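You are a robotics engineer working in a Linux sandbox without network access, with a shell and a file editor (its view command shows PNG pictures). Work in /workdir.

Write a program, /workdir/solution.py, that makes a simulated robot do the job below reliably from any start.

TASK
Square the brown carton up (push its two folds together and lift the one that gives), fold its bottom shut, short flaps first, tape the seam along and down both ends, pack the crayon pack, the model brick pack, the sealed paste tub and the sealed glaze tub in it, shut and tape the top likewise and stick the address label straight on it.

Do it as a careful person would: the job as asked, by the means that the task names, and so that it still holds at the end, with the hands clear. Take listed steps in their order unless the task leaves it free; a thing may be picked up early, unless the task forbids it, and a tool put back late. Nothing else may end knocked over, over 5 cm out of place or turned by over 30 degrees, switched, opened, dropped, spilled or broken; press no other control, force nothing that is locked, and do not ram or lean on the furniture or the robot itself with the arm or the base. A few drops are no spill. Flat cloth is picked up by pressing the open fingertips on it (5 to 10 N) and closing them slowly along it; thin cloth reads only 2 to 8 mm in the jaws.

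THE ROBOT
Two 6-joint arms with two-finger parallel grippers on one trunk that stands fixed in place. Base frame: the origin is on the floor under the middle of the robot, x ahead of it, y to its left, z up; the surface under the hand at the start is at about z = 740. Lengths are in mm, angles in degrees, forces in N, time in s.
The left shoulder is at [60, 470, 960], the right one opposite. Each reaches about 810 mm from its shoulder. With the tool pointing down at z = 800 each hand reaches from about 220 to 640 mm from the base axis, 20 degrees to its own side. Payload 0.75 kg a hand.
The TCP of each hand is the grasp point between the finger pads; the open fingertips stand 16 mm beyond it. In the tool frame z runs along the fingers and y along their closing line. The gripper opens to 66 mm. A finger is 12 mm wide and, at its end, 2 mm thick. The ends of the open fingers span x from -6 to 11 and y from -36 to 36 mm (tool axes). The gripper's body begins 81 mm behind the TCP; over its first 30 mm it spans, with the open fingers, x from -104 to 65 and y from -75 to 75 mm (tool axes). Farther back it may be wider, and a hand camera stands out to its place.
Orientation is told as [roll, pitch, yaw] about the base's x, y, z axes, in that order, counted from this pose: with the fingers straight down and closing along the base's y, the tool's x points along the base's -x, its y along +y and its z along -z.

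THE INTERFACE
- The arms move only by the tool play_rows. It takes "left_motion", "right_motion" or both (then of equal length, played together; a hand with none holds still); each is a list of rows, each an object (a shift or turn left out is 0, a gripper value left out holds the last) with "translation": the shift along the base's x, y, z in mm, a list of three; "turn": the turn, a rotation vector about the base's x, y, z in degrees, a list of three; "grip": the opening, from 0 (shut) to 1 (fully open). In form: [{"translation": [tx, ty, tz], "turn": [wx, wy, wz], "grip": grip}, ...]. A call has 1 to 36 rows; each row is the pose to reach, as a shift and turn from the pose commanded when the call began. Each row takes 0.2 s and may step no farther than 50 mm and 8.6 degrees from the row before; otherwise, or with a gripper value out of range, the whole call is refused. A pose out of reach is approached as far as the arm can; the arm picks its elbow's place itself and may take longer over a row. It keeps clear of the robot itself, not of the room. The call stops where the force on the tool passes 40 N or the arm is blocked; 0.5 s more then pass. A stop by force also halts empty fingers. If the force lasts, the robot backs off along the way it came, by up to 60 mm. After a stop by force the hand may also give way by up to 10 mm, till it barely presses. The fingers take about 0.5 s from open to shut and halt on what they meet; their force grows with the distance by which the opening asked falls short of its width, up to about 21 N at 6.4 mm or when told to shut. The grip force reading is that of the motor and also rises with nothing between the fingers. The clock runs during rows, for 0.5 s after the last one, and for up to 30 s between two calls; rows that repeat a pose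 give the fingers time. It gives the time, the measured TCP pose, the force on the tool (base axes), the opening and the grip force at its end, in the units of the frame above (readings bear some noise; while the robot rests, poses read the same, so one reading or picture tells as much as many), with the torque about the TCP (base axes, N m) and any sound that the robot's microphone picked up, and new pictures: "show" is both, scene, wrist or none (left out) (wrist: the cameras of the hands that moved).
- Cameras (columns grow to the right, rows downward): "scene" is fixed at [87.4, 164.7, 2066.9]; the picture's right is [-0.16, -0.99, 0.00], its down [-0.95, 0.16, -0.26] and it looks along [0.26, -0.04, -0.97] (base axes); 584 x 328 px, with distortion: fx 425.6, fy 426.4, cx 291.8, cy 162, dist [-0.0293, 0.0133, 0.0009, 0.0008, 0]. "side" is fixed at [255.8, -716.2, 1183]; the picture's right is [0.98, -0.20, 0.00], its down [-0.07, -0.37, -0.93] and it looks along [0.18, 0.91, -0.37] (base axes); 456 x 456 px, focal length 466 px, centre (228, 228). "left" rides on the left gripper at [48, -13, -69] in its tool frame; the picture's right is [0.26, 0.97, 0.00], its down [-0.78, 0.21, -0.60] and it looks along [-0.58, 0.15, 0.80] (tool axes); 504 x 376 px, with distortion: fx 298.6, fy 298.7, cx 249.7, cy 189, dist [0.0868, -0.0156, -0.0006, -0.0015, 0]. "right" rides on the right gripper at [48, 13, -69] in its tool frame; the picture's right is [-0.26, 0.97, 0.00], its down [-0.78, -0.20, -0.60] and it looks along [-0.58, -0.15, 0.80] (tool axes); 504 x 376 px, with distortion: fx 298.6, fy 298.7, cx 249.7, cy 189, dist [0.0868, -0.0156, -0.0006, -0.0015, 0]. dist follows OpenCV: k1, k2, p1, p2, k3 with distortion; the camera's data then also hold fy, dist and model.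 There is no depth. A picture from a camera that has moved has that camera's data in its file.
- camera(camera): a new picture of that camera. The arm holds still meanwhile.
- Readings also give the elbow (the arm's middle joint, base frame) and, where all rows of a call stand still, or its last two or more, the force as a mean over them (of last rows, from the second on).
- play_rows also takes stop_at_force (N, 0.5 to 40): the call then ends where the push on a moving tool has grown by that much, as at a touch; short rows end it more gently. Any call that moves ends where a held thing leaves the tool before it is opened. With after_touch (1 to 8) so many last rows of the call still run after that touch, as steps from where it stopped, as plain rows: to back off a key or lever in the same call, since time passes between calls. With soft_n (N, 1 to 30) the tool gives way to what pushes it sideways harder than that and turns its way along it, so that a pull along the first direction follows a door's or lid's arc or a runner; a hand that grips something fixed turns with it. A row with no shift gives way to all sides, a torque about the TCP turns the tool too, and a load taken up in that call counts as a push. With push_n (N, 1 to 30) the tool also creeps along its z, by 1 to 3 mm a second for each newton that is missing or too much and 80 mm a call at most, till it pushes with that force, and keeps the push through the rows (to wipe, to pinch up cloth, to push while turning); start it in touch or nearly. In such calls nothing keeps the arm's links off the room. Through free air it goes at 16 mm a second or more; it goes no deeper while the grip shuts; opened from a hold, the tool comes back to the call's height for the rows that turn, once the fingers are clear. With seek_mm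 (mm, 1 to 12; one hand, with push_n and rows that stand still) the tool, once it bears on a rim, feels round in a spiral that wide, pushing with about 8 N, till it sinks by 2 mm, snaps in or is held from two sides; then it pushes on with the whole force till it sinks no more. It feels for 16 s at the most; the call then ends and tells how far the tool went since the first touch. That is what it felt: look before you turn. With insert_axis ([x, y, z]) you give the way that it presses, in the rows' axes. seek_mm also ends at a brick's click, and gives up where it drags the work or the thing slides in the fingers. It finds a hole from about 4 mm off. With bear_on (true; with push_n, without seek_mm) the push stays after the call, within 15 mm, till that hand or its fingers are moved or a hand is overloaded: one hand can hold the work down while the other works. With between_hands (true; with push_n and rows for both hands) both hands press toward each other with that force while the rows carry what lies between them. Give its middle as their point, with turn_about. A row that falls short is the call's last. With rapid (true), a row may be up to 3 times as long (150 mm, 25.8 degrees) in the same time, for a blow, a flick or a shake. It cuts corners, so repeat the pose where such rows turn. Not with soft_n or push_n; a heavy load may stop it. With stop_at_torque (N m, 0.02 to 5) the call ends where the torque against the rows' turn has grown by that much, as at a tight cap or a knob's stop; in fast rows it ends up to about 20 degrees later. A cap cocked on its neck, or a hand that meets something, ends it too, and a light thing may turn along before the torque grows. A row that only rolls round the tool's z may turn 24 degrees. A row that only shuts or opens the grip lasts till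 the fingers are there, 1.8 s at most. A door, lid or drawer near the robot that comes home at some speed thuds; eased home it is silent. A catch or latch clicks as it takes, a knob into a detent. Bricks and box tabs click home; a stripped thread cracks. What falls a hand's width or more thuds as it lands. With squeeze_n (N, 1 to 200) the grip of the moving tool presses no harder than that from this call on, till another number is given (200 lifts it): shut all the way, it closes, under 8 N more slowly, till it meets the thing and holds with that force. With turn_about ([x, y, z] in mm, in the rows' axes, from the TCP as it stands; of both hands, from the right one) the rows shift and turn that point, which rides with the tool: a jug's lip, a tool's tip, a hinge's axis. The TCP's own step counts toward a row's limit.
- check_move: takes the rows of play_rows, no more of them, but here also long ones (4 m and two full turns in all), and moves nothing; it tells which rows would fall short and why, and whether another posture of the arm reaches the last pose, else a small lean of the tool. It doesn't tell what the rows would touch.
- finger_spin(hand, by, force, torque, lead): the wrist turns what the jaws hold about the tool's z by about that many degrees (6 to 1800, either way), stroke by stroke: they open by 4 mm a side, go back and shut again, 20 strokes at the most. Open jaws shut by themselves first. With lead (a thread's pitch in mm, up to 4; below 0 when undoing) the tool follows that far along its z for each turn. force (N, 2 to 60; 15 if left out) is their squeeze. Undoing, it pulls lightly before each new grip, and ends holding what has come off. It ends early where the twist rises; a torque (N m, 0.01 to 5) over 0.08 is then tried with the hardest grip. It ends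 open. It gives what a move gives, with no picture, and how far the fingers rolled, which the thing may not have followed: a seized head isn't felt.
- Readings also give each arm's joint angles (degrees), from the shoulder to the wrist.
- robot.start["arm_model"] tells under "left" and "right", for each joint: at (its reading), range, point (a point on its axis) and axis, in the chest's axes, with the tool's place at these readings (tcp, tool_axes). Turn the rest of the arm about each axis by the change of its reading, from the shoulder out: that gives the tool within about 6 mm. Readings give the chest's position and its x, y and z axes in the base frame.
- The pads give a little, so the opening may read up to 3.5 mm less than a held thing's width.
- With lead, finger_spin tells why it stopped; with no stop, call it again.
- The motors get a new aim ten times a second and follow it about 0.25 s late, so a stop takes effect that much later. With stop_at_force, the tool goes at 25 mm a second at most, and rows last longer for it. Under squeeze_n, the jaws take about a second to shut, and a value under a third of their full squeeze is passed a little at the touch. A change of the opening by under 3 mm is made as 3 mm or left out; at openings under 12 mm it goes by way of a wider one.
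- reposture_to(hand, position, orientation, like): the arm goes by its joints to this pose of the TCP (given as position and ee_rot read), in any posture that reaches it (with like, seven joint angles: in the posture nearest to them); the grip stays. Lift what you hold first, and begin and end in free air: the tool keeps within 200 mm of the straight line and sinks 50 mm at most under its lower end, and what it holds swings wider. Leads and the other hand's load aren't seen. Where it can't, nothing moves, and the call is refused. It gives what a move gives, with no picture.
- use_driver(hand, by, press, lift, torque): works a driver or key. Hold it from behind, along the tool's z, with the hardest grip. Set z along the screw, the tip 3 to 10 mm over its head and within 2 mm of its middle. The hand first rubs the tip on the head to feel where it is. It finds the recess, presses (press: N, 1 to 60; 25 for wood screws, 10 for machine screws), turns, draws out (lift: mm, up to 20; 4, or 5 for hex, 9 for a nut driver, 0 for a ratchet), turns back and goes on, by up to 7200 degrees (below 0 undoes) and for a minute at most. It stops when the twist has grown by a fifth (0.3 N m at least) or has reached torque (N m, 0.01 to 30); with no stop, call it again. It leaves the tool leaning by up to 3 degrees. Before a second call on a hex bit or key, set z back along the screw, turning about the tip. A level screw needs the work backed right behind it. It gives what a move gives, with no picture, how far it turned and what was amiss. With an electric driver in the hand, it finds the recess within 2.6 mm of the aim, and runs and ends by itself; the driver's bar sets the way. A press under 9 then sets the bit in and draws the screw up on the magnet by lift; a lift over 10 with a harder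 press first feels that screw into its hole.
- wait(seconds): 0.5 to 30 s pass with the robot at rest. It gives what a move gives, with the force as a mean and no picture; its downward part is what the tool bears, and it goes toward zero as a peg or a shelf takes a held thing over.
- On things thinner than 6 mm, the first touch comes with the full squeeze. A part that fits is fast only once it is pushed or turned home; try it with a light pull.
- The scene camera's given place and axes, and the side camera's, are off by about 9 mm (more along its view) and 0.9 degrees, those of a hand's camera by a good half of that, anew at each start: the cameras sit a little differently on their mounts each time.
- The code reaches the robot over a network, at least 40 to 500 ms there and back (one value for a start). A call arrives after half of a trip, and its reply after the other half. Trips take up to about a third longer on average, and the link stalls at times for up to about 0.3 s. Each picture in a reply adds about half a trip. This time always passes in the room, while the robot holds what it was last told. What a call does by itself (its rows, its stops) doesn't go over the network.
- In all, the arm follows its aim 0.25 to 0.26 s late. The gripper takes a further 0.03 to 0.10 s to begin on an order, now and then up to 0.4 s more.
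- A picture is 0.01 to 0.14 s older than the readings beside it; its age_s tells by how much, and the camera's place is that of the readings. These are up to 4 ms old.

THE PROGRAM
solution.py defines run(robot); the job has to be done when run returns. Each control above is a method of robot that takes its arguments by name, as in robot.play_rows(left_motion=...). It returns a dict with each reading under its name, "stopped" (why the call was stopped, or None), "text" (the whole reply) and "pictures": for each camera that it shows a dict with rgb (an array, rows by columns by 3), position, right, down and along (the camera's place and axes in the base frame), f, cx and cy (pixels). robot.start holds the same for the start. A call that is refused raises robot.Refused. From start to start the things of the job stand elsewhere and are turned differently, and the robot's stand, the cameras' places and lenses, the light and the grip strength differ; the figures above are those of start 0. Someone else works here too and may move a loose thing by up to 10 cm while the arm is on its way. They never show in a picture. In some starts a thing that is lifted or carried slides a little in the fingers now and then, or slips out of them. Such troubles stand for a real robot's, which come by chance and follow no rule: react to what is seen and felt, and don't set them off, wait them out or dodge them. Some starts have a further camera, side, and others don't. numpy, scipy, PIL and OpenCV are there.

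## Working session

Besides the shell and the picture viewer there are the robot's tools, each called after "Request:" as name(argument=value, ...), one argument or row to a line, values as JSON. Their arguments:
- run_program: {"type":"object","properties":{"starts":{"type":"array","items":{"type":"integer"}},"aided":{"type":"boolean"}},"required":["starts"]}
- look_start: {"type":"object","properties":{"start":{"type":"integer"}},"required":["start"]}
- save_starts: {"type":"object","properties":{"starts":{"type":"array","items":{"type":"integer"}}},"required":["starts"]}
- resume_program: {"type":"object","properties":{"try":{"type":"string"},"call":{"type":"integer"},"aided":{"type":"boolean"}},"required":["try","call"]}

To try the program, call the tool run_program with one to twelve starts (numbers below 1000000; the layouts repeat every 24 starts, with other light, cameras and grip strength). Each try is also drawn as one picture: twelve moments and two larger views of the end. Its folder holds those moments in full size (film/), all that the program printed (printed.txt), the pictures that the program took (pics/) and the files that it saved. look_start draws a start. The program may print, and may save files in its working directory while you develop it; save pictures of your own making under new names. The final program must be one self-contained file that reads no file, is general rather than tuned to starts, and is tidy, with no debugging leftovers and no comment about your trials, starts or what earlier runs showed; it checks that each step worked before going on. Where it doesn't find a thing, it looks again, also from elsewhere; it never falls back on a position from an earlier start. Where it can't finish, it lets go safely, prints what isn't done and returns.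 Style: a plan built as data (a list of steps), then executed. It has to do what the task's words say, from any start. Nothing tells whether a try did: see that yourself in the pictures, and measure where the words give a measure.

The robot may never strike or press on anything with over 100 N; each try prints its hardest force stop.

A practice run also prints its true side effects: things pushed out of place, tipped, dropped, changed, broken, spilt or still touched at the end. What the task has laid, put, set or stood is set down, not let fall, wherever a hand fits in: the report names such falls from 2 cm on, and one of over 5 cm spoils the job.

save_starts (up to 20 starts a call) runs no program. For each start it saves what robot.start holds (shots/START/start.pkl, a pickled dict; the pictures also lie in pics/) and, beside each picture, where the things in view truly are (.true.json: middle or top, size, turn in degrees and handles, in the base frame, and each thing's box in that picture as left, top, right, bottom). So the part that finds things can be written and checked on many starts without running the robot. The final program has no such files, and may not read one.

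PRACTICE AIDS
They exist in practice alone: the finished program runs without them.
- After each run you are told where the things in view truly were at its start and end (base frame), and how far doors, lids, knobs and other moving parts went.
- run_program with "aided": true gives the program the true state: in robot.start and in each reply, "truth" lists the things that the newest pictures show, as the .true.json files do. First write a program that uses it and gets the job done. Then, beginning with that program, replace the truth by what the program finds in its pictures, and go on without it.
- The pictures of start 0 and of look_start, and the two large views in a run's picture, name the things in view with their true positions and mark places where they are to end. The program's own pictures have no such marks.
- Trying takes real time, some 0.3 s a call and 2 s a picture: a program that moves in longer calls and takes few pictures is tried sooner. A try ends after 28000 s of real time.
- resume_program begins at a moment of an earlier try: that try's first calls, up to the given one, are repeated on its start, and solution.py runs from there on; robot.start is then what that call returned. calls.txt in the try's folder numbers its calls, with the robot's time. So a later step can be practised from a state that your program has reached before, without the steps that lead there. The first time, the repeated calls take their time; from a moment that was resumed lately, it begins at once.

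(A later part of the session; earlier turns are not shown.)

```bash
cd /workdir && wc -l src/*.py && ls dev tries 2>/dev/null | head -80
```

```text
   360 src/arm.py
   118 src/carton.py
   236 src/eyes.py
   181 src/find.py
   541 src/job.py
   257 src/moves.py
    44 src/plan.py
   243 src/sight.py
    95 src/things.py
    99 src/world.py
  2174 total
dev:
__pycache__
an_err.py
an_err2.py
an_fr2.py
an_fric.py
an_pack.py
an_tape.py
an_tape2.py
an_track.py
arm.py
cal2223.pkl
carton.py
crop.py
cv.py
dbg.py
dry.py
dryall.sh
ed.py
exp_cal.py
fit_finger.py
fit_flat.py
harness.py
lay.py
lg.sh
lib0.py
mkcal.py
mont.py
off.py
rect.py
short.sh
show.sh
sol.sh
st.sh
sum.sh
sv.py
top.py
vis0.py
viz.py
why.py
world.py
```

```bash
cd /workdir && cat src/job.py
```

```text
from find import *

# ---------------------------------------------------------------- the steps of the job

NEAR_EDGE, FAR_EDGE = 330, 612
STANDING, UPRIGHT = TABLE + 50.6 + FLAP, TABLE + TOP
HANGING = STANDING + 22
# The height at which each thing is gripped, and its place in the carton: along, across, and turned by.
# The tall ones stand in the middle, clear of the short flaps' swing.
SPOTS = {'crayon pack': (20, 55, 5, 0), 'model brick pack': (30, -25, -31, 90), 'paste tub': (36, -25, 41, 0), 'glaze tub': (35, 32, -47, 0)}


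def upright(x, y, bearing, z):
    return Pose([x, y, z], rz(bearing))


def lying(frame, opening):
    """The carton with its front wall on the table at frame."""
    carton = Carton(frame @ Pose(R=np.column_stack([Y, Z, X])), opening)
    return carton.at(carton.pose + (frame([0, 0, BOARD]) - carton.wall('front').p))


def under(carton):
    return Pose([*carton.wall('front').p[:2], TABLE], rz(bearing_of(carton.pose.R[:, 2])))


def on_side(pose):
    return Pose([pose.p[0], pose.p[1] + 20, TABLE + WIDTH / 2], rz(bearing_of(pose.R[:, 0]) - 9) @ rx(90))


def gun_in_hand(grip):
    """Its balls, its load and its roller, in the tool's axes."""
    gun = grip.inv()
    return np.column_stack([gun(GUN_BALLS[:, :3]), GUN_BALLS[:, 3]]), (.3, gun([-110, 35, 0])), gun.p


def choose(first, spread, margins, enough=12, count=260):
    """The place near first whose least margin is greatest; margins yields them for a place."""
    best = (-np.inf, None)
    for change in np.random.default_rng(4).normal(size=(count, len(first))) * np.linspace(0, 1.3, count)[:, None] ** .6:
        least, cost = enough, np.linalg.norm(change)
        for margin in margins(*(first + change * spread)) if enough - cost > best[0] else [-np.inf]:
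            least = min(least, margin)
            if least - cost <= best[0]:
                break
        else:
            best = (least - cost, first + change * spread, least)
    return best[1:]


class Job(Finder):
    def __init__(self, robot):
        super().__init__(robot)
        self.packed, self.grips = {}, {}

    def step(self, name, *arguments):
        getattr(self, name)(*arguments)

    def paths(self, frame, moves):
        paths = {arm: [(frame @ m.poses[k], m.gaps[k]) for m in moves if m.poses[k]] for k, arm in enumerate(self.arms)}
        return {arm: ([pose for pose, _ in paths[arm]], paths[arm][0][1]) for arm in (self.R, self.L) if paths[arm]}

    def approach(self, frame, moves, extra=()):
        for arm, (path, gap) in self.paths(frame, moves).items():
            if moves[0].poses[self.arms.index(arm)]:
                self.travel(arm, path, gap, extra)

    def perform(self, frame, moves):
        for move in moves:
            how = dict({'speed': 60}, **move.how)
            settle, firm = how.pop('settle', False), how.pop('firm', False)
            paths = {arm: frame @ pose for arm, pose in zip(self.arms, move.poses) if pose}
            self.move(paths, forces={arm: frame.R @ f for arm, f in zip(self.arms, move.push) if f is not None},
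                      grips={arm: gap for arm, gap in zip(self.arms, move.gaps) if gap is not None}, **how)
            if settle:
                self.settle(*paths)
            for arm in paths:
                arm.make_up(firm)

    def do(self, frame, moves, extra=()):
        self.approach(frame, moves, extra)
        self.perform(frame, moves[1:])

    def back_off(self, arm):
        """Back along the fingers, or straight up with a load, as far as the arm can."""
        way = Z if arm.holds else -arm.target.R[:, 2]
        for length in (65, 50, 35, 20):
            try:
                return self.move({arm: arm.target + length * way}, forces={arm: NONE}, speed=50)
            except Unreachable:
                continue

    def pause(self, seconds):
        self.read(self.robot.wait(seconds=seconds))

    def ease(self, frame, moves, carried=None, without=None):
        """How well the arms can make these moves: the least room of the joints (degrees) or clearance (2 mm)."""
        least = np.inf
        blocks = self.obstacles(without)
        for arm, (path, _) in self.paths(frame, moves).items():
            tracks = postures(arm, path, False)
            if not tracks:
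                return -50
            track = max(tracks, key=lambda t: min(map(room, t)))
            own, arm.carried = arm.carried, arm.carried if carried is None else A(carried).reshape(-1, 4)
            space = Space(arm, blocks)
            bends, elbow = track[:, 4] * np.sign(track[0, 4]), track[:, 2].min()
            least = min(least, *map(room, track), bends.min(), *(space.clearance(q, False) / 2 + 2 for q in track), elbow - 58 if without else elbow / 2 - 10)
            arm.carried = own
        return least

    def leeway(self, *cartons):
        """How far they keep from the other things, on the same scale."""
        points = np.vstack([block.rim() for blocks in self.things.values() for block in blocks])
        gaps = [block.distance(points) for carton in cartons for block in carton.blocks().values()]
        return (min(gaps) if min(gaps) > 3 else min(carton.footprint.distance(points) for carton in cartons)) / 2 + 2

    # ---- squaring up

    def line_up(self):
        """Drags the flat carton to where both hands can work on it."""
        def margins(x, y, yaw):
            frame = Pose([x, y, TABLE], rz(yaw))
            yield frame([-126.6, -25, 0])[0] - NEAR_EDGE + 6
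            yield farthest - lying(frame, 2).corners[:, 0].max() + 12
            yield self.leeway(lying(frame, 2), lying(frame, 110))
            yield self.ease(frame, sum(crack_moves(), []))
            yield self.ease(Pose(), hook_moves(lying(frame, 55)))

        if self.carton.opening > 40:
            return
        farthest = max(FAR_EDGE, self.carton.corners[:, 0].max())
        for attempt in range(4):
            now = under(self.see_carton(spread=(5, 5, 2), opening=1))
            (x, y, yaw), least = choose(A([max(now.p[0], 472), now.p[1], 0]), [12, 12, 4], margins, 10)
            if min(margins(*now.p[:2], bearing_of(now.R[:, 0]))) > least - 2 - attempt:
                return
            start, goal = (frame @ Pose([0, -75, 0]) for frame in (now, Pose([x, y, TABLE], rz(yaw))))
            ways = [[start.toward(goal, share) + bow * np.sin(share * np.pi) * Y for share in (.15, .3, .5, .75, 1)] for bow in (0, 12, -12, 25, -25)]
            way = max(ways, key=lambda way: min(8, self.leeway(*(lying(frame @ Pose([0, 75, 0]), 2) for frame in way[:-1]))))
            self.do(start, [press_flat(90), press_flat(6, settle=True), press_flat(0, speed=20), press_flat(0, 8)])
            for frame in way:
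                self.perform(frame, [press_flat(0, 8, speed=40, spin=12)])
            self.perform(goal, [press_flat(6, speed=30), press_flat(70)])
            self.carton = lying(goal @ Pose([0, 75, 0]), 2)
        raise Failed('the flat carton does not get to a good place')

    def open_up(self):
        if self.carton.opening > 40:
            return
        frame = under(self.carton)
        crack, widen, leave = crack_moves()
        self.do(frame, crack)
        flat, views = self.carton, [self.overview(), self.view(self.R)]
        fits = [self.fit_carton(views, flat.opened(a), [5, 8, 3], 5) for a in (4, 26)]
        self.note('crack', *[(round(c.opening), round(f.found), f.shown) for c, f in fits])
        if best_fit(fits)[0].opening < 15:
            raise Failed('the fold has not given')
        self.perform(frame, widen + leave)
        self.carton = self.carton.opened(55)
        if self.see_carton(opening=10).opening < 40:
            raise Failed('the carton has not opened')

    def take_up(self):
        """The right hand takes the carton by a long bottom flap and holds it bottom up."""
        R, carton = self.R, self.carton
        if carton.pose.R[2, 2] > .5:
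            self.do(Pose(), carry_moves(carton, carton.pose)[0])
        else:
            self.do(Pose(), hook_moves(carton))
            carton = carton.at(R.target @ pinch(carton.flap('back', 'bottom'), 33, 0).inv() @ carton.pose).turned_over()
        held = R.target.inv() @ carton.pose
        points = held(carton.pose.inv()(carton.hull.rim(45)))
        R.take('carton', np.column_stack([points, [4] * len(points)]))
        self.check_hold(R, BOARD)
        self.move({R: R.target + 40 * Z})
        self.carton = carton.at(R.target @ held)
        self.go(R, R.ik((self.shearing_place() + 25 * Z) @ held.inv()))
        R.take('carton')
        self.carton = carton.at(R.pose @ held)
        self.check_hold(R, BOARD)
        self.see_carton(spread=(8, 8, 4, 8, 3, 3), opening=6)

    def shearing_place(self):
        def margins(x, y):
            frame = upright(x, y, 90, HANGING)
            yield self.leeway(Carton(frame, opening), Carton(frame, 45))
            yield self.ease(frame, sum(shear_moves(opening, wall), []), ())
            yield x - NEAR_EDGE - 70

        opening, wall = self.carton.opening, self.carton.wall('front').inv() @ self.R.target
        return upright(*choose(A([420, -75]), [15, 25], margins)[0], 90, HANGING)

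    def bring_held(self, goal, **how):
        self.move({self.R: goal @ self.carton.pose.inv() @ self.R.target}, **how)
        self.carton = self.carton.at(goal)

    def square_up(self):
        """Shears the hanging carton beyond square until it stays square, and stands it where it is to be shut."""
        self.take_up()
        frame = self.shearing_place()
        for _ in range(4):
            self.bring_held(frame, speed=40)
            push, back = shear_moves(self.carton.opening, self.carton.wall('front').inv() @ self.R.target)
            self.do(frame, push)
            self.pause(14)
            self.perform(frame, back)
            self.carton = Carton(frame)
            if self.see_carton(spread=(6, 6, 3, 5, 2, 2), opening=6).opening < 93:
                break
        self.park(self.L)
        self.set_carton_down(self.working_place(STANDING)[0])
        if abs(self.see_carton(opening=4).opening - 90) > 4:
            raise Failed('the carton is not square')

    def set_carton_down(self, place):
        R = self.R
        self.bring_held(upright(*place, HANGING), speed=60)
        self.settle(R)
        self.bring_held(upright(*place, STANDING), speed=25)
        R.take(None)
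        self.grip({R: 30})
        self.back_off(R)

    # ---- shutting and taping the end that is up

    def work_margins(self, x, y, bearing, z):
        frame = upright(x, y, bearing, z)
        yield self.leeway(self.carton.at(frame)) - 4
        yield self.ease(frame, short_moves()) + 3
        yield self.ease(frame, sum(tape_moves(GUN_GRIP), []), gun_in_hand(GUN_GRIP)[0], 'tape gun')
        yield self.ease(frame, long_moves(-16 * (z < STANDING - 20)) + sum(seam_moves(), [])) + 3
        yield self.ease(frame, crease_moves())
        yield self.ease(frame, sum(corner_moves(), []))
        if frame.p[2] > UPRIGHT + 20:
            yield self.ease(Pose(), tumble_moves(self.carton.at(frame), on_side(frame), (35, 0)))

    def carry(self, goal):
        """Sets the carton at goal, by a long flap that stands up or else between both hands."""
        ways = [sum(carry_moves(self.carton, goal, *grip), []) for grip in (('front', 33, 180), ('back', -30, 0)) if abs(self.carton.angles(grip[:1])) < 25]
        self.do(Pose(), max(ways + [tumble_moves(self.carton, goal, (0, 30))], key=lambda moves: min(4, self.ease(Pose(), moves))))
        self.carton = self.carton.at(goal)

    def working_place(self, z):
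        return choose(A([412, -127, 114.5]), [12, 16, 3], lambda *place: self.work_margins(*place, z), 8)

    def bring_to_work(self):
        if self.carton.pose.p[2] > UPRIGHT + 20 and self.carton.angles(SHORT).min() < 48 and abs(self.carton.opening - 90) > 4:
            self.square_up()
        place, least = self.working_place(self.carton.pose.p[2])
        for attempt in range(4):
            pose = self.carton.pose
            if min(self.work_margins(*pose.p[:2], bearing_of(pose.R[:, 0]), pose.p[2])) > least - 2 - attempt:
                return
            self.carry(upright(*place, pose.p[2]))
            self.see_carton(LONG)
        raise Failed('the carton does not get to a good place')

    def stand_long_flaps(self):
        """Gets them upright or a little outward, clear of the short ones' way."""
        peaks = A([30.0, 30.0])
        for _ in range(5):
            angles = self.carton.angles(LONG)[::-1]
            if angles.max() > 3:
                self.do(self.carton.pose, each(*(spread_moves(a, min(a - 8, -30)) for a in angles)))
                self.carton.set(LONG, -12)
            elif angles.min() < -16:
                self.do(self.carton.pose, each(*(raise_moves(a, peak if a < -12 else a + 20) for a, peak in zip(angles, peaks))))
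                self.carton.set(LONG, -10)
                peaks += 6
            else:
                return
            self.see_carton(LONG)
        raise Failed('the long flaps do not stand up')

    def fold_short_flaps(self):
        for _ in range(4):
            angles = self.carton.angles(SHORT)
            if angles.min() > 85:
                return
            if angles.min() < 48:
                self.do(self.carton.pose, short_moves(max(0, angles.min() - 10)))
                self.carton.set(SHORT, 68)
            else:
                self.do(self.carton.pose, crease_moves())
                self.carton.set(SHORT, 93)
            self.see_carton(WALLS)
        raise Failed('the short flaps do not stay down')

    def fold_long_flaps(self):
        """It ends with the left hand holding both down."""
        carton = self.carton
        far, near = carton.angles(LONG) - 2
        self.do(carton.pose, each(long_moves(near), long_moves(far)))
        carton.set(WALLS, 90)
        self.perform(carton.pose, seam_moves()[0])
        if self.see_carton(LONG, (6, 6, 3)).angles(LONG).min() < 82:
            raise Failed('the long flaps do not stay down')
        self.carton.set(LONG, 90)

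    def fetch_gun(self):
        R = self.R
        gun = self.find('tape gun')
        twists = [Pose(GUN_GRIP.p, rz(a)) @ Pose(-GUN_GRIP.p) for a in (0, 3, -3, 6, -6, 9, -9)]
        twist = max(twists, key=lambda t: min(4, self.ease(gun @ t, [one(RIGHT, GUN_GRIP + k * Z) for k in (90, 0)])))
        self.travel(R, [gun @ twist @ GUN_GRIP + k * Z for k in (75, 0)], 56)
        self.settle(R)
        self.places['tape gun'] = self.confirm('tape gun', R) @ twist
        hand = self.places['tape gun'] @ GUN_GRIP
        self.move({R: hand + 12 * Z}, speed=60)
        self.settle(R)
        self.move({R: hand}, speed=25)
        self.grip({R: 0}, hold=5)
        if not 15 < R.gap < 24:
            raise Failed('the hand has missed the handle')
        del self.things['tape gun']
        self.hold_gun(GUN_GRIP)
        self.move({R: hand + 90 * Z}, speed=60)

    def hold_gun(self, grip):
        self.grips['tape gun'] = grip
        self.R.take('tape gun', *gun_in_hand(grip))

    def measure_gun(self):
        grip, fit = self.gun_grip(self.grips['tape gun'])
        if fit.share < .3:
            raise Failed('the gun does not show in the hand')
        self.hold_gun(grip)
        return tape_moves(grip)

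    def tape(self):
        frame = self.carton.pose
        stages = tape_moves(self.grips['tape gun'])
        self.approach(frame, sum(stages, []))
        self.perform(frame, self.measure_gun()[0][1:2])
        near, first, second, cut, away = self.measure_gun()
        self.perform(frame, near[2:] + first)
        self.taped = True
        hold, leave = corner_moves()
        self.perform(frame, seam_moves()[1])
        self.do(frame, hold)
        self.perform(frame, second)
        for move in cut:
            self.perform(frame, [move])
            if 'snap' in self.sounds:
                break
        self.perform(frame, away[:1] + leave)
        self.park(self.L)
        self.perform(frame, away[1:])

    def put_back(self, name):
        arm, pose = next(arm for arm in self.arms if arm.holds == name), self.places[name]
        hand = pose @ self.grips[name]
        self.travel(arm, [hand + 80 * Z, hand])
        self.move({arm: hand + 25 * Z}, speed=50)
        self.move({arm: hand}, speed=20)
        arm.take(None)
        self.grip({arm: min(66, arm.gap + 30)})
        self.move({arm: hand + 110 * Z})
        self.know(name, pose)

    def check_tape(self):
        frame = self.see_carton().pose
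        stations = [frame @ Pose([along, 0, TOP]) for along in range(-104, 105, 16)]
        stations += [frame @ Pose([end * LENGTH / 2, 0, TOP - down], ry(end * 90)) for end in (-1, 1) for down in (12, 22, 32)]
        covers = []
        for aside in (0, 25, -25):
            for arm in self.arms:
                end = frame([-arm.side * LENGTH / 2, 0, TOP - 10])
                covers.append(list(self.tape_cover(self.look(arm, end, bearing_of(end - frame.p) + aside, 45, 260), stations)))
            best = [max((c for c in column if c is not None), default=None) for column in zip(*covers)]
            self.note('tape', [None if b is None else round(b, 2) for b in best])
            if None not in best:
                break
        if any(cover is not None and cover < .25 for cover in best):
            raise Failed('the tape does not cover the seam and both ends')

    # ---- turning over and packing

    def turn_over(self):
        if not self.taped:
            return
        if self.carton.pose.R[2, 2] > .5:
            half = on_side(self.carton.pose)
            self.do(Pose(), tumble_moves(self.carton, half, (35, 0)))
            self.carton = self.carton.at(half)
            self.see_carton()

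        def margins(x, y, bearing):
            goal = upright(x, y, bearing, UPRIGHT) @ Pose(R=rx(180))
            yield self.leeway(self.carton.at(goal))
            yield self.carton.at(goal).hull.distance(grippers) / 2 + 2
            yield self.ease(Pose(), tumble_moves(self.carton, goal, (35, -40)))
            yield self.ease(upright(x, y, bearing, UPRIGHT), spread_moves(0, -115) + [one(LEFT, tip_at([-22, -25, -35], DOWN @ rz(90)))]) + 2

        grippers = np.vstack([self.places[name]([[0, y, 100] for y in (-78, 0, 78)]) for name in ITEMS if 'pack' in name])
        goal = upright(*choose(A([375, -8, 95]), [8, 10, 3], margins)[0], UPRIGHT) @ Pose(R=rx(180))
        self.do(Pose(), tumble_moves(self.carton, goal, (35, -40)))
        self.carton, self.taped = self.carton.at(goal).turned_over(), False
        self.see_carton(WALLS)

    def spread_long_flaps(self):
        for _ in range(3):
            angles = self.carton.angles(LONG)[::-1]
            if angles.max() < -52:
                return
            self.do(self.carton.pose, each(*(spread_moves(a, -115) for a in angles)))
            self.carton.set(LONG, -66)
            self.see_carton(LONG)
        raise Failed('the long flaps do not stay spread')

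    def plan_packing(self, name, foot):
        """The grip that leaves most room for taking the thing and putting it in: that room, its pose on the foot, and the foot at both ends."""
        (length, width, _), (height, *place, yaw) = THINGS[name].size, SPOTS[name]
        turns = [Pose(R=rz(a)) for a in range(0, 360, 180 if length > width else 15)]
        packed = [block for other, pose in self.packed.items() for block in THINGS[other].blocks(self.carton.pose @ pose)]
        space, inside, found = self.space(self.L, width + 10), Space(self.L, packed + [self.carton.blocks()[wall] for wall in WALLS]), []

        def worth(hand, *heights):
            return max([min(*map(room, t), *(space.clearance(q, False) for q in t)) for t in postures(self.L, [hand + z * Z for z in heights], False)], default=-99)

        for pitch in (-24, -18, -9, 0, 9, 18):
            for along in np.unique(np.linspace(width - length, length - width, 5) / 2):
                grip = tip_at([along, 0, height], ry(pitch) @ DOWN) @ Pose([0, 0, 10])
                picks = [(min(worth(pose @ grip, 60, 0), space.clearance_of(pose @ grip, 66) + 12), pose) for pose in (foot @ t for t in turns)]
                puts = [(min(worth(hand, 130, 60, 0), inside.clearance_of(hand, width) + 6), pose)
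                        for pose in (Pose([*place, FLOOR], rz(yaw)) @ t for t in turns) for hand in [self.carton.pose @ pose @ grip]]
                pick, put = (max(choices, key=lambda choice: choice[0]) for choices in (picks, puts))
                found.append((min(pick[0], put[0], 12) - abs(along) * .05 - abs(pitch) * .03, grip, pick[1], put[1]))
        return max(found, key=lambda choice: choice[0])

    def pack(self, name):
        if name in self.grips and self.note_packed(name):
            return
        L, (length, width, height) = self.L, THINGS[name].size
        middle, pose = Pose(height / 2 * Z), self.find(name)
        blocks = self.things.pop(name)
        worth, grip, foot, spot = self.plan_packing(name, pose @ middle.inv())
        self.note('packing', worth, turn_of(grip.R @ DOWN), grip.p, spot.p, bearing_of(spot.R[:, 0]))
        if worth < -3:
            raise Failed(f'there is no room to pack the {name}')
        self.travel(L, [foot @ grip + 55 * Z, foot @ grip], 66, blocks)
        self.settle(L)
        foot = self.confirm(name, L) @ pose.inv() @ foot
        self.move({L: foot @ grip + (height - grip([2.8, 0, 16])[2] + 5) * Z})
        self.settle(L)
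        self.move({L: foot @ grip}, speed=40)
        self.grip({L: 0}, hold=5)
        middles = grip.inv()([[x, 0, height / 2] for x in np.linspace(width - length, length - width, 3) / 2])
        self.places[name], self.grips[name] = foot @ middle, middle.inv() @ grip
        L.take(name, np.column_stack([middles, [np.hypot(width, height) / 2] * 3]), (.1, middles[1]))
        self.move({L: foot @ grip + 70 * Z}, speed=60)
        self.check_hold(L, width)
        hand = self.carton.pose @ spot @ grip
        self.travel(L, [hand + 135 * Z, hand])
        self.check_hold(L, width)
        self.view(L)
        self.move({L: hand + 45 * Z}, speed=60)
        self.settle(L)
        self.move({L: hand + -Z}, speed=30, persist=0)
        L.take(None)
        self.grip({L: width + 6})
        self.move({L: hand + 135 * Z}, speed=60)
        self.see_carton()
        if not self.note_packed(name):
            raise Failed(f'the {name} is not in the carton')

    def note_packed(self, name):
        pose = self.see_in_carton(name)
        if pose:
            self.packed[name] = pose
        return pose

    def check_hold(self, arm, width):
        if not max(.8, width - 6) < arm.gap < width + 3:
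            raise Failed(f'the {arm.holds} is not in the hand')

    # ---- the label

    def peel_label(self):
        if self.L.holds:
            return
        reach, pull = peel_moves()
        frame = self.find('label')
        self.approach(frame, reach + pull)
        self.settle(self.L)
        self.confirm('label', self.L)
        self.perform(frame, reach[1:] + pull)
        self.grips['label'] = reach[-1].poses[0]
        self.L.take('label', LABEL_BALLS)

    def stick_label(self):
        L, frame = self.L, self.see_carton().pose
        self.do(frame, label_moves()[0][:2])
        slip, fit = self.label_slip(self.look(self.R, L.pose([0, -10, 60]), bearing_of(-frame.R[:, 0]), 45, 300))
        if fit.share < .5:
            L.take(None)
            raise Failed('the label is not in the hand')
        lay, pin, press = label_moves(slip)
        self.perform(frame, lay[1:])
        L.take(None)
        self.do(frame, pin)
        self.park(L)
        self.perform(frame, press)

    def check_label(self):
        frame = self.see_carton().pose
        view = self.look(self.R, frame([0, LABEL_SIDE, TOP]), rise=75, distance=280)
        pose, _ = STUCK_LABEL.spot(view, frame.p, 110, Pose((frame.p[2] + TOP) * Z))
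        pose, fit = STUCK_LABEL.fit([view], pose, [4, 4, 4])
        pose = frame.inv() @ pose
        self.note('label', pose.p, wrap(bearing_of(pose.R[:, 0]), 180), fit.share)
        if fit.share < .5 or abs(wrap(bearing_of(pose.R[:, 0]), 180)) > 6 or abs(pose.p[1]) > 44:
            raise Failed('the label does not lie straight on the top')

    # ---- after a mishap

    def withdraw(self, arm):
        """Out of whatever the hand is at, with what it means to hold."""
        if arm.holds != 'label' and arm.gap < 1:
            arm.take(None)
        if arm.holds == 'carton':
            return self.set_carton_down([*self.carton.pose.p[:2], 90])
        if not arm.holds and 1 < arm.gap < 40:
            self.grip({arm: min(66, arm.gap + 30)}, forces={arm: NONE})
        if self.carton and self.carton.hull.distance(balls(arm, arm.goal, arm.gap)[0]) < 30:
            self.back_off(arm)

    def clear_hands(self, keep=()):
        for arm in (self.R, self.L):
            self.withdraw(arm)
        self.park()
        for arm in self.arms:
            if arm.holds and arm.holds not in keep:
                self.put_back(arm.holds)
        self.park()

    def recover(self):
        self.clear_hands(keep=['label'])
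        if self.carton:
            self.see_carton(WALLS if self.carton.pose.R[2, 2] > .5 else (), opening=10)
```

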